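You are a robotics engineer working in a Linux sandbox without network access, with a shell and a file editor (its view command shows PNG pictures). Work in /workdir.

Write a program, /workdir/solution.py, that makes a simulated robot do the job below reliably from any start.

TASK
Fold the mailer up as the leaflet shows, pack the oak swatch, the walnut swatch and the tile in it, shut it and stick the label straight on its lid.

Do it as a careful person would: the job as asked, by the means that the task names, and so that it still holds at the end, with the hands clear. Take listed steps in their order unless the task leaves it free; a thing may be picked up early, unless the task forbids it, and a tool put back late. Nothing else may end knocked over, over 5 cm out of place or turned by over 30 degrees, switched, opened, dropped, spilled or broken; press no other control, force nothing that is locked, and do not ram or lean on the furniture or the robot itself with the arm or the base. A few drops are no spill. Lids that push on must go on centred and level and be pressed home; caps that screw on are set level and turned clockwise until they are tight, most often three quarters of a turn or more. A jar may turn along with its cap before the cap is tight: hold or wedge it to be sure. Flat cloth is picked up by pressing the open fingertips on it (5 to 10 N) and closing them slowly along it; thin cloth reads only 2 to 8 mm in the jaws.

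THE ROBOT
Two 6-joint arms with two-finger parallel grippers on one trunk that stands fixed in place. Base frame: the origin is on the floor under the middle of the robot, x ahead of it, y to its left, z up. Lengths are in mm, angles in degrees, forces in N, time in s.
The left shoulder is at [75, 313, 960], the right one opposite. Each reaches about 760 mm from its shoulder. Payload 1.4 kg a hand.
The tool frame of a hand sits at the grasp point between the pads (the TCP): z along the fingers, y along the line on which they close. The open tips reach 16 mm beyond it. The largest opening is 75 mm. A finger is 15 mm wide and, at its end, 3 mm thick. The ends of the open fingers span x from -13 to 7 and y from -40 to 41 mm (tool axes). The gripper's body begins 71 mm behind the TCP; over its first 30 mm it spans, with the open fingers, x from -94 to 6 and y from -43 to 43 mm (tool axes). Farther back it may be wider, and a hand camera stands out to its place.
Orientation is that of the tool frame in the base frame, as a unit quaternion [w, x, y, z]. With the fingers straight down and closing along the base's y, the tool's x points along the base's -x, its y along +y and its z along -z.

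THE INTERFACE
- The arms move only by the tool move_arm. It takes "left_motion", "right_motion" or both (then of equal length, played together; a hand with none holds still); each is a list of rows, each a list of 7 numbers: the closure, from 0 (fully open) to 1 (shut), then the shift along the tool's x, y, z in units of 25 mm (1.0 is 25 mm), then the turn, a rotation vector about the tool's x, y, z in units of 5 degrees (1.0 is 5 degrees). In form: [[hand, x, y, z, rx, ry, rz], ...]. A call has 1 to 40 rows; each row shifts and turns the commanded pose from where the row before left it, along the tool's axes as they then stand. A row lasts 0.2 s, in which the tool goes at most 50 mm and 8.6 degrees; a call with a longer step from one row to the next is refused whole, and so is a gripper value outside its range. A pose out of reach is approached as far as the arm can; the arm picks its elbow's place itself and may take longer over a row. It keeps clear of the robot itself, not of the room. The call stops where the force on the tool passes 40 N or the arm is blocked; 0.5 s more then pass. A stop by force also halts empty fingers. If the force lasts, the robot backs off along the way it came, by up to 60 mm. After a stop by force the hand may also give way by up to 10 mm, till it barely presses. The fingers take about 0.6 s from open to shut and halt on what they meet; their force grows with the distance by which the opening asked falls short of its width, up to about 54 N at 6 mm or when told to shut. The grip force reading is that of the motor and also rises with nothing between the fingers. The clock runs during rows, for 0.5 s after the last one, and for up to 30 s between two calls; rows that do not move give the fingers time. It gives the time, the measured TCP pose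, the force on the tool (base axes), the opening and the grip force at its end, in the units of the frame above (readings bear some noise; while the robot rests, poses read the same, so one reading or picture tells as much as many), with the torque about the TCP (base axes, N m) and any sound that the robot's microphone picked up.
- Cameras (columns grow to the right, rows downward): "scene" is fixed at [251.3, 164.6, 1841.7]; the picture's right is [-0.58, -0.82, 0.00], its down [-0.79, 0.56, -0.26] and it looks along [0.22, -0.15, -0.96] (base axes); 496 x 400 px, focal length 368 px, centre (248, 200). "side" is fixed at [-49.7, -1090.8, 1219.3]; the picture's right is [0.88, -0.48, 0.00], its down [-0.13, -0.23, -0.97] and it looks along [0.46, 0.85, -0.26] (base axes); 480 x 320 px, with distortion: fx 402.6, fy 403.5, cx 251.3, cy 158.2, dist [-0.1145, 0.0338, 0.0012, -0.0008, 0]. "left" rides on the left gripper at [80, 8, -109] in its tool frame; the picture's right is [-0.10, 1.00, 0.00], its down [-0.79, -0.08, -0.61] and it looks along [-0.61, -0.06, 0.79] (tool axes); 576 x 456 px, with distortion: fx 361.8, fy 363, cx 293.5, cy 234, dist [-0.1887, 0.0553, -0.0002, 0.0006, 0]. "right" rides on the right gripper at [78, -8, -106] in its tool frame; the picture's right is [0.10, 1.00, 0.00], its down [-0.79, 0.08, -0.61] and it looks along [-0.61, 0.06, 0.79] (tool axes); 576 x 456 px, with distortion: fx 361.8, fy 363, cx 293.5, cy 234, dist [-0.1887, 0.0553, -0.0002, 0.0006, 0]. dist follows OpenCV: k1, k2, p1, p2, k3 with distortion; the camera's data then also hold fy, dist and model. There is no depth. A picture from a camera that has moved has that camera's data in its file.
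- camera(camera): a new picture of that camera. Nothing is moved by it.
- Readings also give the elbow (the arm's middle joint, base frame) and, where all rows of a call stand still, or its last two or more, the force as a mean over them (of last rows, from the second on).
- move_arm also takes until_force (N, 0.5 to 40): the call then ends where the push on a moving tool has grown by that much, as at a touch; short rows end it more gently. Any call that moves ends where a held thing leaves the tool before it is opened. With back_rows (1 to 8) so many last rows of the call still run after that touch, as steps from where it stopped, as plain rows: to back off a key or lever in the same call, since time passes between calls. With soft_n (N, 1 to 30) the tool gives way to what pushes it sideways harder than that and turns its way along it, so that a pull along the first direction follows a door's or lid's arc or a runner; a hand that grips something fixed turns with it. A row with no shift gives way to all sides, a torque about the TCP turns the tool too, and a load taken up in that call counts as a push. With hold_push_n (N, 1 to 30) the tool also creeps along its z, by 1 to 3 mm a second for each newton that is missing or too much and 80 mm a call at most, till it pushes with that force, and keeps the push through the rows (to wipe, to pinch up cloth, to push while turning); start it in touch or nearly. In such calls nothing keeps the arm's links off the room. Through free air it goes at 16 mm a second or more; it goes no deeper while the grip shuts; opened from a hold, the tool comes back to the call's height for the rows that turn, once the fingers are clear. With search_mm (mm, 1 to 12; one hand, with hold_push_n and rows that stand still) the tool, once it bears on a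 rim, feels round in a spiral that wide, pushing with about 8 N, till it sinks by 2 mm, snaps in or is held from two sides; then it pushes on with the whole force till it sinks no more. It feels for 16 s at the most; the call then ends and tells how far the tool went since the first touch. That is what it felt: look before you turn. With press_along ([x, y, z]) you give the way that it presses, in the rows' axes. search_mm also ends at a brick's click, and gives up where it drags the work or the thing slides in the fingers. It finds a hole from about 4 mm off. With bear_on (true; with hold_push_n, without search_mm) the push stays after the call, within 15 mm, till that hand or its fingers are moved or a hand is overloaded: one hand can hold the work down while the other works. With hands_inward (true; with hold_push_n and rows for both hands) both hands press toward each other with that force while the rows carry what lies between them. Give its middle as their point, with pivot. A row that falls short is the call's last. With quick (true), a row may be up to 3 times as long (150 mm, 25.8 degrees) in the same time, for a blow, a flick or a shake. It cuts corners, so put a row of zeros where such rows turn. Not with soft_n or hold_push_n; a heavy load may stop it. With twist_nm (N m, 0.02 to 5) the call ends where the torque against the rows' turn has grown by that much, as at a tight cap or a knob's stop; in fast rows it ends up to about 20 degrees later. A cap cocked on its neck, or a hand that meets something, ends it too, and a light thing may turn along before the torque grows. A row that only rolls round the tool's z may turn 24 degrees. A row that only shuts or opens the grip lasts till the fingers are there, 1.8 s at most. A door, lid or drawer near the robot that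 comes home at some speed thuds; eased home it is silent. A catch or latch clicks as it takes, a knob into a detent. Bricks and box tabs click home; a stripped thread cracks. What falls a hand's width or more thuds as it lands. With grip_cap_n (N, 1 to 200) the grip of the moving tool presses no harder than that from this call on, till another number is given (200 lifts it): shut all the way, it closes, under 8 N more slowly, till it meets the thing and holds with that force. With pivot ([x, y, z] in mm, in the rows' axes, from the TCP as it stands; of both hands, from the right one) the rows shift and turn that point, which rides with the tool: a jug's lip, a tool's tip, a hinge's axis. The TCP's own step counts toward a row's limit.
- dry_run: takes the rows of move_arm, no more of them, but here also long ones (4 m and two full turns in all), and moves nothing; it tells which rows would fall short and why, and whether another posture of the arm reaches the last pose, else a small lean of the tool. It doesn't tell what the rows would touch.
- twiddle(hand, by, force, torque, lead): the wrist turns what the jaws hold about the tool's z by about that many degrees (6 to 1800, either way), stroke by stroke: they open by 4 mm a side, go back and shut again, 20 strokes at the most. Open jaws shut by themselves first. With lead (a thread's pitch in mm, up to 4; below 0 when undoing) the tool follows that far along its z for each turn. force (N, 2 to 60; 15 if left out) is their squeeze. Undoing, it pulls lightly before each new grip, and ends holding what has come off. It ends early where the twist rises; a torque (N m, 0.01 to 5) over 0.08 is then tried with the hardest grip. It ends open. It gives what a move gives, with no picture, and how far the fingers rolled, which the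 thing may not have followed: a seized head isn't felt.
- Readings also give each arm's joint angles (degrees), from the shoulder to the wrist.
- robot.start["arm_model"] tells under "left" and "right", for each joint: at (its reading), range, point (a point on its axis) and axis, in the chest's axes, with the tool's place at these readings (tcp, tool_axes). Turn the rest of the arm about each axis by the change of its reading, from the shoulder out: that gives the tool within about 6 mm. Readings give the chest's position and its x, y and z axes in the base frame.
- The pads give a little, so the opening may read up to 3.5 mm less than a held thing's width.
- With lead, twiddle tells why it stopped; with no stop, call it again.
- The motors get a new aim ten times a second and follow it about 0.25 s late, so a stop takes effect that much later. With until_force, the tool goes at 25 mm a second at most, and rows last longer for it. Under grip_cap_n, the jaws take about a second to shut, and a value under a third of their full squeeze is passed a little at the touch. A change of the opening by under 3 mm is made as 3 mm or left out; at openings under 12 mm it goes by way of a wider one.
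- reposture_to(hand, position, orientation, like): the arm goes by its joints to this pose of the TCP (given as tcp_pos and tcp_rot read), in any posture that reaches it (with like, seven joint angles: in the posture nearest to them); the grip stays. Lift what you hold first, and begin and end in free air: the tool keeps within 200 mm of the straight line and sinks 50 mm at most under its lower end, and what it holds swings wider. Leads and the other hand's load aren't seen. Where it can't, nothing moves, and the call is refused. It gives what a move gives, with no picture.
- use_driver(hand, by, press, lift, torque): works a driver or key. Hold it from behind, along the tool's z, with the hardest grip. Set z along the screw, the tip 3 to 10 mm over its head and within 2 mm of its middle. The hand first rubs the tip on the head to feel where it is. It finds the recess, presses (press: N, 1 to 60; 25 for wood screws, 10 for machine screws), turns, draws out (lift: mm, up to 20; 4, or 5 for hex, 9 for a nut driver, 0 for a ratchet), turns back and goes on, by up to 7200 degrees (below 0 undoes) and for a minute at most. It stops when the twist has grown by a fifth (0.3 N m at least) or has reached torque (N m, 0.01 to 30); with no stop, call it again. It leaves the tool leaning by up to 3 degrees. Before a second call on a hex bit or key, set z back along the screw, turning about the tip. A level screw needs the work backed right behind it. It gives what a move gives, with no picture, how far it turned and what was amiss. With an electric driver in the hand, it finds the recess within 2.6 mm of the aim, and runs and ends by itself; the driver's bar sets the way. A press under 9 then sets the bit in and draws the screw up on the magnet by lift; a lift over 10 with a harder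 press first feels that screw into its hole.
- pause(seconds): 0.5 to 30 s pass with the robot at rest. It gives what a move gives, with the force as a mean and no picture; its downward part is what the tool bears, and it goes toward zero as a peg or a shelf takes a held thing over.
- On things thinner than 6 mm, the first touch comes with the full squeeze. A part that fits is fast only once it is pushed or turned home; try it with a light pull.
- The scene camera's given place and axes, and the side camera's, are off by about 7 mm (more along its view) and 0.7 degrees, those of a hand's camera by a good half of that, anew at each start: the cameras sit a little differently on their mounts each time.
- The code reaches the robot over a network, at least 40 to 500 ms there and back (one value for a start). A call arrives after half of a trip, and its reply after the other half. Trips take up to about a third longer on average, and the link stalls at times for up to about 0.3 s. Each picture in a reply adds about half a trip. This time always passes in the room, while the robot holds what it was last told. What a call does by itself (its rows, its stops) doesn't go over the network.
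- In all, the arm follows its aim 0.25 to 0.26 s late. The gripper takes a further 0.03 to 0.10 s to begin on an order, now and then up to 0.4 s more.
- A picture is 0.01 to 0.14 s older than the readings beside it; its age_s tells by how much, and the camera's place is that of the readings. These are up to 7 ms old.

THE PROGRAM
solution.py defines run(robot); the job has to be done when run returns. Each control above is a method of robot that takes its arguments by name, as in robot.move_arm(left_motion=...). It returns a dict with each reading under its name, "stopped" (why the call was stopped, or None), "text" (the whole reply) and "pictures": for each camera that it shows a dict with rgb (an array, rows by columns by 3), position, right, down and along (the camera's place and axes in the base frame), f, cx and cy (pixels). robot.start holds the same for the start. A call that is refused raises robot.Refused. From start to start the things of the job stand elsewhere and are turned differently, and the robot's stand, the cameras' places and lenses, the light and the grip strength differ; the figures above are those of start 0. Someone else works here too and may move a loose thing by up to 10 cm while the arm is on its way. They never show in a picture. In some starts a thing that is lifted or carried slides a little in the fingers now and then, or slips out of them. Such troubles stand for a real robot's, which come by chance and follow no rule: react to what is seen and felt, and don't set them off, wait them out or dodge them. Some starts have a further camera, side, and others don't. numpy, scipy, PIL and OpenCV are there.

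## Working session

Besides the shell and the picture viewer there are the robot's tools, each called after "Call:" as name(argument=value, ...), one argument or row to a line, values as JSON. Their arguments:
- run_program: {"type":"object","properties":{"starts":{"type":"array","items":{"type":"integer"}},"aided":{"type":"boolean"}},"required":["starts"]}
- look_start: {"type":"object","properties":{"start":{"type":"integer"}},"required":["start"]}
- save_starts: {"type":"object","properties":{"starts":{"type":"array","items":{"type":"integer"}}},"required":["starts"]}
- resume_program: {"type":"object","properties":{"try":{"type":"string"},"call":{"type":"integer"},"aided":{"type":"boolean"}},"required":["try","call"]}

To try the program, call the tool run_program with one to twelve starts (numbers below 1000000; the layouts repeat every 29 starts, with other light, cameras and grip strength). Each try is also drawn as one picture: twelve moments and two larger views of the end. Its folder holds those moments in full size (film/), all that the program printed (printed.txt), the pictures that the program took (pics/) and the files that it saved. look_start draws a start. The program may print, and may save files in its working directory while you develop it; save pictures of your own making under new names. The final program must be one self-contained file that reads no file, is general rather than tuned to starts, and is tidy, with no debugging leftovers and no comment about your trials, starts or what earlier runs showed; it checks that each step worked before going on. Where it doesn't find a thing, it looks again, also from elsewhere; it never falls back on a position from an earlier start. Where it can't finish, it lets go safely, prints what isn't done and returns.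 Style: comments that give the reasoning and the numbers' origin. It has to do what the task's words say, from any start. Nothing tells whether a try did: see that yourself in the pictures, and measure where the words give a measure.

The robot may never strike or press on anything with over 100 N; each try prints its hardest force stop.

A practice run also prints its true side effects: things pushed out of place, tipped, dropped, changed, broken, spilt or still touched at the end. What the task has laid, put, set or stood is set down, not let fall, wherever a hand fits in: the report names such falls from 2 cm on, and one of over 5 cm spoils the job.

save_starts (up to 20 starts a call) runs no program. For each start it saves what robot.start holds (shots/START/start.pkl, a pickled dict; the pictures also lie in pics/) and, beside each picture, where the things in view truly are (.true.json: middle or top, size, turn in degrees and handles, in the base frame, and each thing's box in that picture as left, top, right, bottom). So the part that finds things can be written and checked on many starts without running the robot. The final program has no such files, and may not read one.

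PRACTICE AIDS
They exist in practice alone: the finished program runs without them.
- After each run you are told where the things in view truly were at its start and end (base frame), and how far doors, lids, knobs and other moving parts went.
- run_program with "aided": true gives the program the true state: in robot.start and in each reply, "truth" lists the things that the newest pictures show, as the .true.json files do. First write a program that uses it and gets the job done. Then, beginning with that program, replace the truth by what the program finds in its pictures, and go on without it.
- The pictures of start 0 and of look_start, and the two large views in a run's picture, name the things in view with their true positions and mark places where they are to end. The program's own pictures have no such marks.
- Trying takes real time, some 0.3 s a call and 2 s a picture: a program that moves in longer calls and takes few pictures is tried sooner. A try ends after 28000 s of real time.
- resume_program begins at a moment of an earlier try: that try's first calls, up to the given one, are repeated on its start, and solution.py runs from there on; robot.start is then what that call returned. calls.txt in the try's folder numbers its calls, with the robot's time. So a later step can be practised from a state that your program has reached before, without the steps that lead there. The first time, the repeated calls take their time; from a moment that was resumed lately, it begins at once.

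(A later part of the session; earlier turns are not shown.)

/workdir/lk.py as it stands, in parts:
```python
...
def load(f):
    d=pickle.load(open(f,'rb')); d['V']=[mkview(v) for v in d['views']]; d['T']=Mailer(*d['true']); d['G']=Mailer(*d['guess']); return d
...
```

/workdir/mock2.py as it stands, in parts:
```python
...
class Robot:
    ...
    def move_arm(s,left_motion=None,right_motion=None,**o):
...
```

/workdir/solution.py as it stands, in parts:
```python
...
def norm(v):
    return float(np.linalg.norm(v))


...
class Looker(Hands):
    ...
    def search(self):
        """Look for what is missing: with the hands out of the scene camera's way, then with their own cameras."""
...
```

```bash
cd /workdir && for f in 398_left 440_left 505_left 443_left 508_left 441_right 506_right; do python3 -c "
import json;d=json.load(open('runs/104_start3023/pics/$f.json'));print('$f',d['position'],d['along'])"; done; grep -h "stopped" runs/10[02]_start*/log.txt runs/09*_start*/log.txt | sed -E 's/#[0-9]+//; s/[0-9.]+/N/g' | sort | uniq -c | sort -rn | head -20; grep -h "reach" runs/10[02]_start*/log.txt runs/09*_start*/log.txt | sed -E 's/#[0-9]+//; s/[0-9.]+/N/g' | sort | uniq -c | sort -rn | head
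```

```text
398_left [307.3, 394.8, 1005.0] [0.0911, -0.9565, -0.2773]
440_left [303.4, 394.0, 1005.9] [0.1169, -0.9535, -0.278]
505_left [323.7, 404.9, 1032.4] [0.0076, -0.8811, -0.4729]
443_left [259.8, 160.8, 1078.2] [0.5753, -0.4543, -0.6801]
508_left [217.4, 282.6, 1110.8] [0.383, -0.2996, -0.8739]
441_right [327.6, -395.5, 1010.8] [0.0996, 0.9845, -0.1437]
506_right [329.8, -397.0, 1012.1] [0.0926, 0.9847, -0.1476]
     42 !!  stopped stopped in row N (left hand): the held thing left the tool; the commanded pose is now the measured one
     29 !!  stopped stopped in row N (left hand): the force on the tool passed its limit at N N (the readings are from after the stop); the commanded pose is now the measured one
     16 !!  stopped stopped in row N (right hand): the held thing left the tool; the commanded pose is now the measured one
      9 !!  stopped stopped in row N (right hand): the force on the tool passed its limit at N N (the readings are from after the stop); the commanded pose is now the measured one
      2 !!  stopped stopped in row N (right hand): the arm was blocked (hand on something outside); the commanded pose is now the measured one
      1 start F=N B=N Lo=N Rt=N Lt=N Li=N lid=N tuck=N Rw=N Lw=N | N -N N y-N tN stopped in row N (left hand): the held thing left the tool; the commanded pose is now the measured one [N, N, N] N [-N, -N, N]
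      4 !!  left hand out of reach, approached as far as the arm can row N (row N: the arm would meet the robot's body; short by N mm and N degrees)
```

```bash
cd /workdir && grep -B3 -A7 "out of reach, appr" runs/10[02]_start*/log.txt runs/09*_start*/log.txt | cut -c1-190 | head -50; cat > diag.py <<'E'
import numpy as np
from scipy.spatial.transform import Rotation
def R_of(r):
    w, x, y, z = r['right_tcp_rot']; return Rotation.from_quat([x, y, z, w]).as_matrix()
def run(robot):
    r = robot.start; R = R_of(r)
    def go(tag, *ds, rest=3):
        rows = [[1.0, *map(float, R.T @ np.array(d, float) / 25), 0, 0, 0] for d in ds] + [[1.0, 0, 0, 0, 0, 0, 0]] * rest
        r = robot.move_arm(right_motion=rows)
        print(tag, r['right_tcp_pos'], r['right_ft_force'], r['stopped'], [(k, v) for k, v in r.items() if 'reach' in k])
        return r
    go('up', *[(0, 0, 20)] * 3)
    go('aside', *[(0, -20, 0)] * 8)
    go('still'); go('still')
    go('out', *[(30, 0, 0)] * 14)
    go('still'); go('still'); go('still')
    go('back', *[(-25, 0, 0)] * 4)
    go('still')
    go('out2', *[(25, 0, 0)] * 5)
    go('still')
    go('out3', (8, 0, 0)); go('out3', (8, 0, 0)); go('out3', (8, 0, 0)); go('out3', (8, 0, 0))
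E
cp diag.py solution.py
```

```text
runs/102_start2025/log.txt-look fold_back F=86 B=77 lid=-44 tuck=7 RFe=-12 RBe=-7 LFe=-11 LBe=-9 Lw=-3 | 386 -10 0 y343 off [-1.1  1.2] 0.1
runs/102_start2025/log.txt->> #221 carry the mailer into place
runs/102_start2025/log.txt-#223 settled l [-52. -66.  87.] e[-2. -4.  2.] F[ 0. -0.  1.] o40 F=87 B=77 RFe=-13 LFe=-13 RBe~-8 LBe=-8 lid=-45 tuck~11 | 389 -8 741 y-17 t0
runs/102_start2025/log.txt:!! #224 left hand out of reach, approached as far as the arm can row 3 (row 3: the arm would meet the robot's body; short by 15.0 mm and 0.0 degrees)
runs/102_start2025/log.txt-#224 approach l [-53. -66.  59.] e[-3. -3. 19.] F[0. 1. 1.] o40 F=87 B=77 RFe=-13 LFe=-13 RBe~-8 LBe=-8 lid=-45 tuck~11 | 389 -8 741 y-17 t0
runs/102_start2025/log.txt:!! #225 left hand out of reach, approached as far as the arm can row 1 (row 1: the arm would meet the robot's body; short by 39.0 mm and 2.0 degrees)
runs/102_start2025/log.txt-#225 settled l [-53. -66.  59.] e[0. 0. 0.] F[ 0. -1.  1.] o40 F=87 B=77 RFe=-13 LFe=-13 RBe~-8 LBe=-8 lid=-45 tuck~11 | 389 -8 741 y-17 t0
runs/102_start2025/log.txt:!! #226 left hand out of reach, approached as far as the arm can row 1 (row 1: the arm would meet the robot's body; short by 6.0 mm and 0.0 degrees)
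runs/102_start2025/log.txt-#226 grip_wall l [-53. -66.  59.] e[-3. -9. 19.] F[-1. -0.  1.] o40 F=87 B=77 RFe=-13 LFe=-13 RBe~-8 LBe=-8 lid=-45 tuck~11 | 389 -8 741 y-17 t0
runs/102_start2025/log.txt:!! #227 left hand out of reach, approached as far as the arm can row 1 (row 1: the arm would meet the robot's body; short by 11.0 mm and 1.0 degrees)
runs/102_start2025/log.txt-#227 carry l [-53. -63.  58.] e[  22. -117.   -4.] F[ 0. -0.  2.] o2 F=88 B=76 RFe=-13 LFe=-13 RBe~-8 LBe=-8 lid=-45 tuck~11 | 389 -14 741 y-18 t0
runs/102_start2025/log.txt-#228 set_down l [-46. -54.  60.] e[ 4.  3. -2.] F[2. 1. 0.] o2 F=89 B=74 RFe=-13 LFe=-13 RBe~-8 LBe=-6 Lo=4 lid=-45 tuck~11 | 393 4 749 y-89 t4
runs/102_start2025/log.txt-#232 settled l [-51. -58.  62.] e[-1. -1.  0.] F[-1.  0. -1.] o2 F=89 B=74 RFe=-13 LFe=-13 RBe~-8 LBe=-6 Lo=3 lid=-45 tuck~11 | 389 10 748 y-89 t3
runs/102_start2025/log.txt-#233 set_down l [-47. -55.  57.] e[ 3.  2. 17.] F[-5. -5. 16.] o2 F=91 B=73 RFe=-13 LFe=-13 RBe~-8 LBe=-6 lid=-45 tuck~11 | 390 10 742 y-89 t0
runs/102_start2025/log.txt-#234 set_down l [-46. -56.  57.] e[ 4.  1. 17.] F[-4. -3. 14.] o2 F=91 B=73 RFe=-13 LFe=-13 RBe~-8 LBe=-6 lid=-45 tuck~11 | 391 9 742 y-88 t0
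runs/102_start2025/log.txt-#235 set_down l [-46. -55.  57.] e[ 4.  1. 17.] F[-5. -2. 10.] o2 F=91 B=73 RFe=-13 LFe=-13 RBe~-8 LBe=-6 lid=-45 tuck~11 | 391 9 742 y-88 t0
runs/102_start2025/log.txt-#236 let_go l [-44. -55.  58.] e[ 1. -0.  1.] F[-2. -2.  1.] o30 F=87 B=73 RFe=-13 LFe=-13 RBe~-8 LBe=-6 lid=-45 tuck~11 | 392 8 741 y-89 t0
```

Call:
resume_program(
  try="104_start3023",
  call=459,
  aided=true,
)

```text
start 3023: the program ran to its end; ended at 939 s after 16 calls; force stops 1, the hardest at 40 N; side effects: fs box left side is still touched; fs box left inner is still touched; fs box lid is still touched; picture: runs/106_start3023/film.png
truly, at the start (base frame, mm): mailer middle [376.0, -58.0, 741.0], turned -121.0 degrees; oak swatch middle [353.0, 210.0, 748.0], turned 81.0 degrees; mailer inside top [379.0, -60.0, 743.0], turned -121.0 degrees; walnut swatch middle [332.0, 355.0, 748.0], turned -31.0 degrees; tile middle [530.0, 293.0, 748.0], turned 12.0 degrees; label middle [475.0, -475.0, 815.0], turned -83.0 degrees; mailer left front ear middle [361.0, 85.0, 741.0], turned to -0.0 degrees (shut 90.0, open 0.0); mailer left inner wall middle [476.0, 108.0, 741.0], turned to 0.0 degrees (shut 90.0, open 0.0); mailer left wall top middle [458.0, 79.0, 741.0], turned to 0.0 degrees (shut 90.0, open 0.0); mailer left outer wall middle [440.0, 49.0, 741.0], turned to -0.0 degrees (shut 90.0, open 0.0); mailer front wall middle [301.0, -13.0, 741.0], turned to 0.0 degrees (shut 90.0, open 0.0); mailer left back ear middle [509.0, -4.0, 741.0], turned to 0.0 degrees (shut 90.0, open 0.0); mailer right inner wall middle [276.0, -224.0, 741.0], turned to 0.0 degrees (shut 90.0, open 0.0); label feeder middle [523.0, -469.0, 777.0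], turned -83.0 degrees; mailer right wall top middle [293.0, -195.0, 741.0], turned to 0.0 degrees (shut 90.0, open 0.0); mailer back wall middle [451.0, -104.0, 741.0], turned to -0.0 degrees (shut 90.0, open 0.0)
truly, at the end (base frame, mm): mailer middle [322.0, 37.0, 754.0], turned -87.0 degrees; oak swatch middle [347.0, 465.0, 748.0], turned -150.0 degrees; mailer inside top [326.0, 37.0, 755.0], turned -87.0 degrees; walnut swatch middle [454.0, 468.0, 748.0], turned 22.0 degrees; tile middle [574.0, 382.0, 748.0], turned 9.0 degrees; label middle [475.0, -475.0, 815.0], turned -83.0 degrees; mailer left outer wall middle [322.0, 129.0, 787.0], turned to 90.4 degrees (shut 90.0, open 0.0); mailer left inner wall middle [323.0, 123.0, 791.0], turned to 119.7 degrees (shut 90.0, open 0.0); mailer left front ear middle [287.0, 124.0, 795.0], turned to 89.9 degrees (shut 90.0, open 0.0); mailer left wall top middle [328.0, 125.0, 820.0], turned to 59.9 degrees (shut 90.0, open 0.0); mailer back wall middle [383.0, 40.0, 775.0], turned to 90.7 degrees (shut 90.0, open 0.0); mailer front wall middle [267.0, 33.0, 795.0], turned to 81.5 degrees (shut 90.0, open 0.0); mailer left lid wing middle [435.0, 147.0, 822.0], turned to -1.5 degrees (shut 90.0, open 0.0); mailer lid middle [441.0, 42.0, 820.0], turned to -65.8 degrees (shut 90.0, open 0.0); mailer right front ear middle [297.0, -56.0, 791.0], turned to 90.0 degrees (shut 90.0, open 0.0); mailer right back ear middle [363.0, -54.0, 776.0], turned to 85.5 degrees (shut 90.0, open 0.0)
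truly, parts that move: mailer left front ear turns from 90 (shut) to 0 (open) degrees: -0 at the start, -0 to 89.9 on the way, 89.9 at the end; mailer left inner wall turns from 90 (shut) to 0 (open) degrees: 0 at the start, 0 to 119.7 on the way, 119.7 at the end; mailer left wall top turns from 90 (shut) to 0 (open) degrees: 0 at the start, 0 to 60.5 on the way, 59.9 at the end; mailer left outer wall turns from 90 (shut) to 0 (open) degrees: -0 at the start, -0 to 90.4 on the way, 90.4 at the end; mailer front wall turns from 90 (shut) to 0 (open) degrees: 0 at the start, 0 to 81.5 on the way, 81.5 at the end; mailer left back ear turns from 90 (shut) to 0 (open) degrees: 0 at the start, 0 to 0 on the way, 0 at the end; mailer right inner wall turns from 90 (shut) to 0 (open) degrees: 0 at the start, 0 to 0.3 on the way, 0.3 at the end; mailer right wall top turns from 90 (shut) to 0 (open) degrees: 0 at the start, -0.3 to 0 on the way, -0.3 at the end
up [383.2, -48.8, 908.3] [0.3, 0.6, -1.2] None []
aside [381.3, -207.5, 910.1] [1.4, 0.6, 0.3] None []
still [381.3, -207.6, 910.1] [1.1, 0.4, 0.9] None []
still [381.3, -207.6, 910.1] [2.4, 1.3, -0.2] None []
out [635.8, -211.3, 921.6] [-4.8, -0.8, -0.3] None [('right hand out of reach, approached as far as the arm can', "row 9 (row 9: the arm can't take that pose from this posture; short by 17.0 mm and 0.0 degrees)")]
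still [637.3, -211.2, 929.8] [-4.0, -0.9, 0.5] None []
still [624.2, -213.1, 903.6] [-17.9, -3.3, -5.4] None []
still [612.3, -214.2, 879.8] [8.6, 1.8, 0.5] stopped in row 3 (right hand): the force on the tool passed its limit at 40 N (the readings are from after the stop); the commanded pose is now the measured one []
back [513.3, -212.6, 889.4] [6.9, 1.0, 0.9] None []
still [514.2, -212.4, 889.2] [5.5, -1.0, 1.5] None []
out2 [619.0, -213.2, 888.1] [-2.7, -0.7, 0.7] None [('right hand out of reach, approached as far as the arm can', "row 5 (row 5: the arm can't take that pose from this posture; short by 19.0 mm and 0.0 degrees)")]
still [610.4, -214.5, 873.1] [1.8, 0.5, -1.4] None []
out3 [612.5, -214.1, 873.8] [0.9, 0.0, -0.2] None [('right hand out of reach, approached as far as the arm can', "row 1 (row 1: the arm can't take that pose from this posture; short by 8.0 mm and 0.0 degrees)")]
out3 [608.4, -215.6, 861.7] [-0.8, 0.3, -2.6] None [('right hand out of reach, approached as far as the arm can', "row 1 (row 1: the arm can't take that pose from this posture; short by 9.0 mm and 0.0 degrees)")]
out3 [613.0, -214.8, 862.8] [-1.5, -0.2, -3.5] None [('right hand out of reach, approached as far as the arm can', "row 1 (row 1: the arm can't take that pose from this posture; short by 8.0 mm and 0.0 degrees)")]
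out3 [616.4, -214.6, 870.6] [-0.1, 0.4, -1.8] None [('right hand out of reach, approached as far as the arm can', "row 1 (row 1: the arm can't take that pose from this posture; short by 7.0 mm and 0.0 degrees)")]
```

```bash
cd /workdir && cat > diag.py <<'E'
import numpy as np
from scipy.spatial.transform import Rotation
def R_of(r):
    w, x, y, z = r['right_tcp_rot']; return Rotation.from_quat([x, y, z, w]).as_matrix()
def run(robot):
    r = robot.start; S = {'R': R_of(r)}
    def send(tag, rows, rest=3):
        r = robot.move_arm(right_motion=rows + [[1.0, 0, 0, 0, 0, 0, 0]] * rest)
        print(tag, r['right_tcp_pos'], np.round(R_of(r)[:, 2], 2), r['right_ft_force'], r['right_joint angles'][-1], r['stopped'], [(k[11:23], v) for k, v in r.items() if 'reach' in k])
        return r
    def go(tag, *ds):
        return send(tag, [[1.0, *map(float, S['R'].T @ np.array(d, float) / 25), 0, 0, 0] for d in ds])
    go('up', *[(0, 0, 20)] * 3)
    r = go('aside', *[(10, -25, 0)] * 8)
    z = S['R'][:, 2]; axis = np.cross(z, (0, 0, -1)); ang = np.degrees(np.arcsin(np.linalg.norm(axis)))
    rv = S['R'].T @ axis / np.linalg.norm(axis) * ang
    send('upright', [[1.0, 0, 0, 0, *map(float, rv / 5 / 6)]] * 6)
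    S['R'] = S['R'] @ Rotation.from_rotvec(np.radians(rv)).as_matrix()
    send('down', [[1.0, 0, 0, .5, 0, 0, 0]] * 12)
    send('push', [[1.0, 0, 0, .2, 0, 0, 0]] * 6)
    send('still', [])
    for _ in range(3):
        r = send('roll', [[1.0, 0, 0, 0, 0, 0, 3]] * 12)
        if any('reach' in k for k in r): break
    send('still', [])
    for _ in range(4):
        send('up10', [[1.0, 0, 0, -.4, 0, 0, 0]])
E
cp diag.py solution.py
```

```text
(no output)
```

Call:
resume_program(
  try="104_start3023",
  call=459,
)

```text
start 3023: the program ran to its end; ended at 940 s after 12 calls; force stops 0; side effects: fs box left side is still touched; fs box left inner is still touched; fs box lid is still touched; picture: runs/107_start3023/film.png
truly, at the start (base frame, mm): mailer middle [376.0, -58.0, 741.0], turned -121.0 degrees; oak swatch middle [353.0, 210.0, 748.0], turned 81.0 degrees; mailer inside top [379.0, -60.0, 743.0], turned -121.0 degrees; walnut swatch middle [332.0, 355.0, 748.0], turned -31.0 degrees; tile middle [530.0, 293.0, 748.0], turned 12.0 degrees; label middle [475.0, -475.0, 815.0], turned -83.0 degrees; mailer left front ear middle [361.0, 85.0, 741.0], turned to -0.0 degrees (shut 90.0, open 0.0); mailer left inner wall middle [476.0, 108.0, 741.0], turned to 0.0 degrees (shut 90.0, open 0.0); mailer left wall top middle [458.0, 79.0, 741.0], turned to 0.0 degrees (shut 90.0, open 0.0); mailer left outer wall middle [440.0, 49.0, 741.0], turned to -0.0 degrees (shut 90.0, open 0.0); mailer front wall middle [301.0, -13.0, 741.0], turned to 0.0 degrees (shut 90.0, open 0.0); mailer left back ear middle [509.0, -4.0, 741.0], turned to 0.0 degrees (shut 90.0, open 0.0); mailer right inner wall middle [276.0, -224.0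, 741.0], turned to 0.0 degrees (shut 90.0, open 0.0); label feeder middle [523.0, -469.0, 777.0], turned -83.0 degrees; mailer right wall top middle [293.0, -195.0, 741.0], turned to 0.0 degrees (shut 90.0, open 0.0); mailer back wall middle [451.0, -104.0, 741.0], turned to -0.0 degrees (shut 90.0, open 0.0)
truly, at the end (base frame, mm): mailer middle [317.0, 41.0, 755.0], turned -87.0 degrees; oak swatch middle [347.0, 465.0, 748.0], turned -150.0 degrees; mailer inside top [321.0, 41.0, 755.0], turned -87.0 degrees; walnut swatch middle [454.0, 468.0, 748.0], turned 22.0 degrees; tile middle [574.0, 382.0, 748.0], turned 9.0 degrees; label middle [475.0, -475.0, 815.0], turned -83.0 degrees; mailer left outer wall middle [318.0, 133.0, 788.0], turned to 90.4 degrees (shut 90.0, open 0.0); mailer left inner wall middle [319.0, 127.0, 791.0], turned to 119.0 degrees (shut 90.0, open 0.0); mailer left front ear middle [283.0, 128.0, 796.0], turned to 89.9 degrees (shut 90.0, open 0.0); mailer left wall top middle [325.0, 130.0, 820.0], turned to 60.7 degrees (shut 90.0, open 0.0); mailer back wall middle [378.0, 43.0, 775.0], turned to 90.7 degrees (shut 90.0, open 0.0); mailer front wall middle [263.0, 37.0, 796.0], turned to 81.6 degrees (shut 90.0, open 0.0); mailer left lid wing middle [432.0, 150.0, 820.0], turned to -1.5 degrees (shut 90.0, open 0.0); mailer lid middle [437.0, 45.0, 818.0], turned to -66.9 degrees (shut 90.0, open 0.0); mailer right inner wall middle [327.0, -153.0, 754.0], turned to 0.3 degrees (shut 90.0, open 0.0); mailer right front ear middle [292.0, -51.0, 792.0], turned to 90.0 degrees (shut 90.0, open 0.0)
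truly, parts that move: mailer left front ear turns from 90 (shut) to 0 (open) degrees: -0 at the start, -0 to 89.9 on the way, 89.9 at the end; mailer left inner wall turns from 90 (shut) to 0 (open) degrees: 0 at the start, 0 to 119.4 on the way, 119 at the end; mailer left wall top turns from 90 (shut) to 0 (open) degrees: 0 at the start, 0 to 60.7 on the way, 60.7 at the end; mailer left outer wall turns from 90 (shut) to 0 (open) degrees: -0 at the start, -0 to 90.4 on the way, 90.4 at the end; mailer front wall turns from 90 (shut) to 0 (open) degrees: 0 at the start, 0 to 81.6 on the way, 81.6 at the end; mailer left back ear turns from 90 (shut) to 0 (open) degrees: 0 at the start, 0 to 0 on the way, 0 at the end; mailer right inner wall turns from 90 (shut) to 0 (open) degrees: 0 at the start, 0 to 0.3 on the way, 0.3 at the end; mailer right wall top turns from 90 (shut) to 0 (open) degrees: 0 at the start, 0 to 0 on the way, 0 at the end
up [383.2, -48.8, 908.3] [ 0.47  0.09 -0.88] [0.3, 0.6, -1.2] 31.3 None []
aside [459.9, -250.2, 911.9] [ 0.48  0.09 -0.87] [-1.2, 0.0, -0.2] 1.5 None []
upright [461.2, -250.6, 913.6] [ 0.02  0.   -1.  ] [-1.1, -1.0, -0.1] 1.7 None []
down [465.5, -248.9, 765.6] [ 0.02  0.   -1.  ] [-0.1, 0.1, 1.4] 1.8 None []
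push [465.3, -249.6, 753.5] [ 0.02  0.   -1.  ] [-3.6, -0.6, 10.0] 1.8 None []
still [465.3, -249.6, 753.5] [ 0.02  0.   -1.  ] [-2.8, -0.3, 9.3] 1.8 None []
roll [475.6, -243.4, 758.1] [ 0.06  0.04 -1.  ] [-0.1, 0.2, 11.1] 115.5 None [('out of reach', 'row 9 (row 9: joint 6 at its end (1 is at the shoulder); short by 1.0 mm and 13.0 degrees)')]
still [475.6, -243.3, 758.0] [ 0.06  0.04 -1.  ] [-0.2, 0.2, 10.3] 115.5 None []
up10 [475.4, -242.8, 758.8] [ 0.06  0.04 -1.  ] [1.7, 0.5, 6.4] 115.5 None []
up10 [474.0, -243.9, 759.6] [ 0.06  0.04 -1.  ] [2.7, -0.5, 1.5] 115.5 None []
up10 [463.6, -247.9, 761.7] [ 0.02  0.02 -1.  ] [2.4, -0.9, -0.6] 115.5 None []
up10 [460.5, -248.0, 771.8] [ 0.01  0.02 -1.  ] [0.6, 0.3, -0.3] 115.5 None []
```

```bash
cd /workdir && cat > diag.py <<'E'
import numpy as np, re
from scipy.spatial.transform import Rotation
def R_of(r, h):
    w, x, y, z = r[h + '_tcp_rot']; return Rotation.from_quat([x, y, z, w]).as_matrix()
def run(robot):
    r = robot.start
    r = robot.move_arm(left_motion=[[.4, 0, 0, 0, 0, 0, 0]] * 5)
    r = robot.move_arm(left_motion=[[.4, 0, 0, -1, 0, 0, 0]] * 5 + [[.4, 0, 0, 0, 0, 0, 0]] * 3)
    R = {h: R_of(r, h) for h in ('left', 'right')}
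    def go(tag, rest=3, **ds):
        m = {h + '_motion': [[.4, *map(float, R[h].T @ np.array(d, float) / 25), 0, 0, 0] for d in v] + [[.4, 0, 0, 0, 0, 0, 0]] * rest for h, v in ds.items()}
        r = robot.move_arm(**m)
        said = [(k, v) for k, v in r.items() if 'reach' in k]
        print(tag, 't', r['t'], 'L', r['left_tcp_pos'], 'R', r['right_tcp_pos'], r['stopped'], said)
        return str(said)
    go('up', right=[(0, 0, 25)] * 4, left=[(0, 20, 10)] * 4)
    go('aside', right=[(0, -20, 0)] * 8)
    for name, d in (('reach', (30, 0, 0)), ('body', (-22, 22, 0))):
        s = go(name, right=[d] * 20, left=[(0, 5, 0)] * 20)
        m = re.search(r'row (\d+): .*?short by ([\d.]+) mm', s)
        done = int(m[1]) - float(m[2]) / np.linalg.norm(d) if m else 20
        go('back', right=[-np.array(d) * done / 12] * 12)
        go('still', right=[], left=[])
E
cp diag.py solution.py; sed -n '/def joints/,/^$/p' good_103.py; grep -n "shortfall\|\.aim\b\|anchor(" good_103.py
```

```text
    def joints(self, p, R):
        """Joint angles that put the TCP there, elbow up; None if it is too far."""
        z = R[:, 2]
        centre = p - HAND * z - CRANK * R[:, 0] - self.shoulder
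        swing = bearing(centre)
        out, across = vec(cos(swing), sin(swing), 0), vec(-sin(swing), cos(swing), 0)
        link = z - across * (z @ across)
        if norm(link) < 1e-3:
            return None
        link = unit(link)
        wrist = centre - WRIST * link
        reach, fore = vec(wrist @ out - 20, wrist[2]), norm(FOREARM)
        d = norm(reach)
        if not 60 < d < UPPER_ARM + fore - 0.01:
            return None
        at_shoulder = np.degrees(np.arccos((UPPER_ARM ** 2 + d * d - fore ** 2) / (2 * UPPER_ARM * d)))
        at_elbow = np.degrees(np.arccos((UPPER_ARM ** 2 + fore ** 2 - d * d) / (2 * UPPER_ARM * fore)))
        lift = 90 - bearing(reach) - at_shoulder
        elbow = 180 + bearing(FOREARM) - at_elbow
        pitch = wrap(bearing((link @ out, -link[2])) - lift - elbow + 90)
        yaw = bearing((z @ link, z @ across))
        rest = np.cross(across, link)
        roll = bearing((rest @ R[:, 0], np.cross(rest, R[:, 0]) @ z))
        s = -self.side
        return vec(s * swing, lift, elbow, pitch, 90 - s * yaw, s * roll)

134:        self.aim = None         # TCP pose last commanded
250:            self.anchor(arm)
264:    def anchor(arm):
267:        arm.aim, arm.goal, arm.trim = arm.read_pose, arm.at().but(opening=opening), np.zeros(6)
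274:                (p0, R0), (p1, R1) = arm.aim, arm.chain(q)[:2]
277:                arm.aim = p1, R1
280:    def shortfall(self, arm):
296:            short = [arm for arm in tracks if self.shortfall(arm)]
297:            if why or any(self.shortfall(arm) > 25 for arm in short):
299:                    self.anchor(arm)
302:                arm.aim = arm.read_pose
311:            ahead[arm] = tracks[arm][row:] if arm in tracks else [(arm.joints(*arm.aim), arm.goal.opening)]
313:                arm.aim = arm.read_pose
315:            catching_up[arm] = [(q, opening) for q in self.between(arm, arm.joints(*arm.aim), aim, 15)]
321:        q = arm.joints(*arm.aim)
363:        q, track = arm.joints(*arm.aim), []
1574:            tracks[arm] = [(q, FULL_OPENING) for q in self.body.between(arm, arm.joints(*arm.aim), arm.solve(arm.goal))]
1686:            self.body.anchor(arm)
1820:            self.body.anchor(arm)
```

Call:
resume_program(
  try="104_start3023",
  call=459,
)

```text
start 3023: the program ran to its end; ended at 941 s after 10 calls; force stops 0; side effects: fs box left side is still touched; fs box left inner is still touched; fs box left roll is still touched; picture: runs/108_start3023/film.png
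truly, at the start (base frame, mm): mailer middle [376.0, -58.0, 741.0], turned -121.0 degrees; oak swatch middle [353.0, 210.0, 748.0], turned 81.0 degrees; mailer inside top [379.0, -60.0, 743.0], turned -121.0 degrees; walnut swatch middle [332.0, 355.0, 748.0], turned -31.0 degrees; tile middle [530.0, 293.0, 748.0], turned 12.0 degrees; label middle [475.0, -475.0, 815.0], turned -83.0 degrees; mailer left front ear middle [361.0, 85.0, 741.0], turned to -0.0 degrees (shut 90.0, open 0.0); mailer left inner wall middle [476.0, 108.0, 741.0], turned to 0.0 degrees (shut 90.0, open 0.0); mailer left wall top middle [458.0, 79.0, 741.0], turned to 0.0 degrees (shut 90.0, open 0.0); mailer left outer wall middle [440.0, 49.0, 741.0], turned to -0.0 degrees (shut 90.0, open 0.0); mailer front wall middle [301.0, -13.0, 741.0], turned to 0.0 degrees (shut 90.0, open 0.0); mailer left back ear middle [509.0, -4.0, 741.0], turned to 0.0 degrees (shut 90.0, open 0.0); mailer right inner wall middle [276.0, -224.0, 741.0], turned to 0.0 degrees (shut 90.0, open 0.0); label feeder middle [523.0, -469.0, 777.0], turned -83.0 degrees; mailer right wall top middle [293.0, -195.0, 741.0], turned to 0.0 degrees (shut 90.0, open 0.0); mailer back wall middle [451.0, -104.0, 741.0], turned to -0.0 degrees (shut 90.0, open 0.0)
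truly, at the end (base frame, mm): mailer middle [298.0, 237.0, 897.0], turned -89.0 degrees; oak swatch middle [347.0, 465.0, 748.0], turned -150.0 degrees; mailer inside top [302.0, 237.0, 896.0], turned -89.0 degrees; walnut swatch middle [454.0, 468.0, 748.0], turned 22.0 degrees; tile middle [574.0, 382.0, 748.0], turned 9.0 degrees; label middle [475.0, -475.0, 815.0], turned -83.0 degrees; mailer left outer wall middle [319.0, 326.0, 937.0], turned to 88.7 degrees (shut 90.0, open 0.0); mailer left inner wall middle [328.0, 302.0, 942.0], turned to 104.6 degrees (shut 90.0, open 0.0); mailer left front ear middle [294.0, 317.0, 962.0], turned to 89.2 degrees (shut 90.0, open 0.0); mailer left wall top middle [342.0, 320.0, 961.0], turned to 38.3 degrees (shut 90.0, open 0.0); mailer front wall middle [275.0, 225.0, 961.0], turned to 81.3 degrees (shut 90.0, open 0.0); mailer back wall middle [366.0, 241.0, 877.0], turned to 76.9 degrees (shut 90.0, open 0.0); mailer left lid wing middle [443.0, 346.0, 896.0], turned to -1.4 degrees (shut 90.0, open 0.0); mailer lid middle [444.0, 242.0, 878.0], turned to -50.5 degrees (shut 90.0, open 0.0); mailer right front ear middle [296.0, 140.0, 930.0], turned to 89.8 degrees (shut 90.0, open 0.0); mailer right back ear middle [351.0, 147.0, 880.0], turned to 85.4 degrees (shut 90.0, open 0.0)
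truly, parts that move: mailer left front ear turns from 90 (shut) to 0 (open) degrees: -0 at the start, -0 to 89.9 on the way, 89.2 at the end; mailer left inner wall turns from 90 (shut) to 0 (open) degrees: 0 at the start, 0 to 119.4 on the way, 104.6 at the end; mailer left wall top turns from 90 (shut) to 0 (open) degrees: 0 at the start, 0 to 60.3 on the way, 38.3 at the end; mailer left outer wall turns from 90 (shut) to 0 (open) degrees: -0 at the start, -0 to 90.4 on the way, 88.7 at the end; mailer front wall turns from 90 (shut) to 0 (open) degrees: 0 at the start, 0 to 81.3 on the way, 81.3 at the end; mailer left back ear turns from 90 (shut) to 0 (open) degrees: 0 at the start, 0 to 0 on the way, 0 at the end; mailer right inner wall turns from 90 (shut) to 0 (open) degrees: 0 at the start, 0 to 0.9 on the way, 0.9 at the end; mailer right wall top turns from 90 (shut) to 0 (open) degrees: 0 at the start, -0.3 to 1.1 on the way, 1.1 at the end
up t 923.2 L [310.3, 207.5, 931.4] R [382.6, -48.1, 948.5] None []
aside t 926.0 L [310.2, 207.5, 931.4] R [380.3, -208.4, 951.2] None []
reach t 928.4 L [309.4, 252.4, 931.5] R [620.3, -208.9, 962.2] None [('right hand out of reach, approached as far as the arm can', "row 9 (row 9: the arm can't take that pose from this posture; short by 30.0 mm and 0.0 degrees)")]
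back t 932.0 L [309.1, 252.2, 930.9] R [377.8, -209.4, 950.7] None []
still t 933.2 L [309.1, 252.2, 930.9] R [377.8, -209.4, 950.6] None []
body t 936.3 L [309.4, 311.1, 930.7] R [122.4, 55.0, 946.5] None [('right hand out of reach, approached as far as the arm can', "row 12 (row 12: the arm would meet the robot's body; short by 4.0 mm and 0.0 degrees)")]
back t 939.9 L [309.4, 311.0, 930.6] R [376.8, -209.2, 949.2] None []
still t 941.1 L [309.4, 311.1, 930.6] R [376.9, -209.2, 949.2] None []
```

```bash
cd /workdir && cp good_103.py solution.py; sed -n 1562,1580p solution.py; echo ...; sed -n 1672,1708p solution.py; echo ...; sed -n 1800,1815p solution.py; grep -n "def toward" -A10 solution.py | head -14; cat ed.py
```

```text
    def hand_view(self, arm):
        view = HandView(self.picture(arm.name), arm)
        view.hide(whole_arm(self.body.other(arm)), 8)
        take_table_colour(view, TABLE_TOP)
        return view

    def stand_aside(self, x, y):
        """Both hands high up beside the table, where they hide least of it."""
        tracks = {}
        for arm in self.body.arms:
            arm.goal, arm.trim = Pose((x, arm.side * y, 990), tool(0, 0, arm.side * 10), FULL_OPENING), np.zeros(6)
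            tracks[arm] = [(q, FULL_OPENING) for q in self.body.between(arm, arm.joints(*arm.aim), arm.solve(arm.goal))]
        self.body.play(tracks, rest=1)

    def survey(self):
        """Table, flat blank, leaflet, feeder and samples. What the arms hide shows once they stand elsewhere."""
        room = self.room
        room.things, room.mailer, self.label = {}, None, None
...
        before = self.mailer
        seen = {arm: self.sight(arm) for arm in self.body.arms}
        view = self.scene()
        after = fit_flat(view, before)
        if strokes_between(before, after) > .03:
            raise Trouble("the blank was moved while the hands looked at it")
        mailer = calibrate([each for sightings, _ in seen.values() for each in sightings],
                           {arm: fingers for arm, (_, fingers) in seen.items()}, before)
        fit = sight_blank(view, mailer, 3 * view.doubt)
        if not fit:
            raise Trouble("the scene camera doesn't make out the blank")
        self.scene_error, self.calibrated = fit[0], True
        self.room.table.centre[2] += mailer.origin[2] - self.room.top
        for arm in self.body.arms:
            self.body.anchor(arm)

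    def aimed(self, place, target, heading=None):
        """The hand at that place, with the target in the clear part of its camera's picture."""
        heading, tilt = bearing(target - place) if heading is None else heading, 0
        for _ in range(4):
            way = (target - place - tool(heading, tilt) @ (80, 0, -125)) @ turn(Z * heading)
            tilt = bearing((-way[2], way[0])) - 17
        return Pose(place, tool(heading, tilt, bearing((-way[2], way[1]))), FULL_OPENING)

    def get_bearings(self):
        for tries_left in (2, 1, 0):
            self.survey()
            try:
                self.calibrate()
                break
            except (Trouble, ValueError):
                if not tries_left:
                    raise
                self.withdraw()
        self.survey()
        self.look(())

...
        self.go_looking()
        if self.missing():
            raise Trouble("the %s is nowhere to be seen" % self.missing()[0])

    def travel(self, arm, pose):
        """Someone may move the mailer while a hand is on its way to it."""
        self.room.travel(arm, pose)
        if self.unchecked:
            self.unchecked, view = False, self.scene()
            sightings = [Sighting(view)]
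            here, other = (refine(sightings, start, CREASES, reaches) for start, reaches in (
                (self.mailer, (3, 2)), (place_mailer(view, self.mailer, range(-30, 31, 3)), (12, 8, 5, 3))))
            if strokes_between(self.mailer, other) > .1 and merit(sightings, other) > merit(sightings, here) + 100:
                self.room.mailer = other
                raise Trouble("the mailer has been moved")

119:    def toward(self, other, t):
120-        p, opening, push, moment = (getattr(self, name) * (1 - t) + getattr(other, name) * t
121-                                    for name in ("p", "opening", "push", "moment"))
122-        return Pose(p, self.R @ turn(t * rotvec(self.R.T @ other.R)), opening, push, moment)
123-
124-
125-class Arm:
126-    """One arm's kinematics, as read by its motors and as they truly are."""
127-
128-    def __init__(self, name):
129-        self.name = name
--
488:    def toward(self, other, t):
489-        return Mailer(self.origin + (other.origin - self.origin) * t, self.yaw + (other.yaw - self.yaw) * t,
def sub(p,*pairs):
    p='/workdir/src/'+p if '/' not in p else p
    s=open(p).read()
    for a,b in zip(pairs[::2],pairs[1::2]):
        assert a in s,(p,a)
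        s=s.replace(a,b)
    open(p,'w').write(s)
def cut(p,a,b,new):
    p='/workdir/src/'+p
    s=open(p).read(); i=s.index(a); k=s.index(b,i) if b else len(s)
    open(p,'w').write(s[:i]+new+s[k:])
```

```bash
cd /workdir && grep -h -r "out of reach" runs/*/log.txt runs/*/printed.txt 2>/dev/null | grep -i "short by\|approached" | sed -E 's/^.*(left|right) hand out/out/; s/[0-9.]+/N/g' | cut -c1-200 | sort | uniq -c | sort -rn | head -20; grep -n "anchor\|shortfall\|carry_on" src/*.py
```

```text
     15 out of reach, approached as far as the arm can row N (row N: the arm would meet the other arm; short by N mm and N degrees)
     10 out of reach, approached as far as the arm can row N (row N: the arm would meet the robot's body; short by N mm and N degrees)
      7 out of reach, approached as far as the arm can', "row N (row N: the arm can't take that pose from this posture; short by N mm and N degrees)")]
      1 roll [N, -N, N] [ N  N -N  ] [-N, N, N] N None [('out of reach', 'row N (row N: joint N at its end (N is at the shoulder); short by N mm and N degrees)')]
      1 out of reach, approached as far as the arm can', "row N (row N: the arm would meet the robot's body; short by N mm and N degrees)")]
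      1 out of reach, approached as far as the arm can row N (row N: joint N at its end (N is at the shoulder); short by N mm and N degrees)
src/b_arm.py:168:            self.anchor(arm)
src/b_arm.py:182:    def anchor(arm):
src/b_arm.py:198:    def shortfall(self, arm):
src/b_arm.py:213:                return self.carry_on(tracks, first + max(int(row[1]) - 2, 0), self.arms, patience - 1)
src/b_arm.py:214:            short = [arm for arm in tracks if self.shortfall(arm)]
src/b_arm.py:215:            if why or any(self.shortfall(arm) > 25 for arm in short):
src/b_arm.py:217:                    self.anchor(arm)
src/b_arm.py:222:                return self.carry_on(tracks, first + 40, short, patience)
src/b_arm.py:225:    def carry_on(self, tracks, row, behind, patience):
src/g_look.py:150:            self.body.anchor(arm)
src/g_look.py:284:            self.body.anchor(arm)
```

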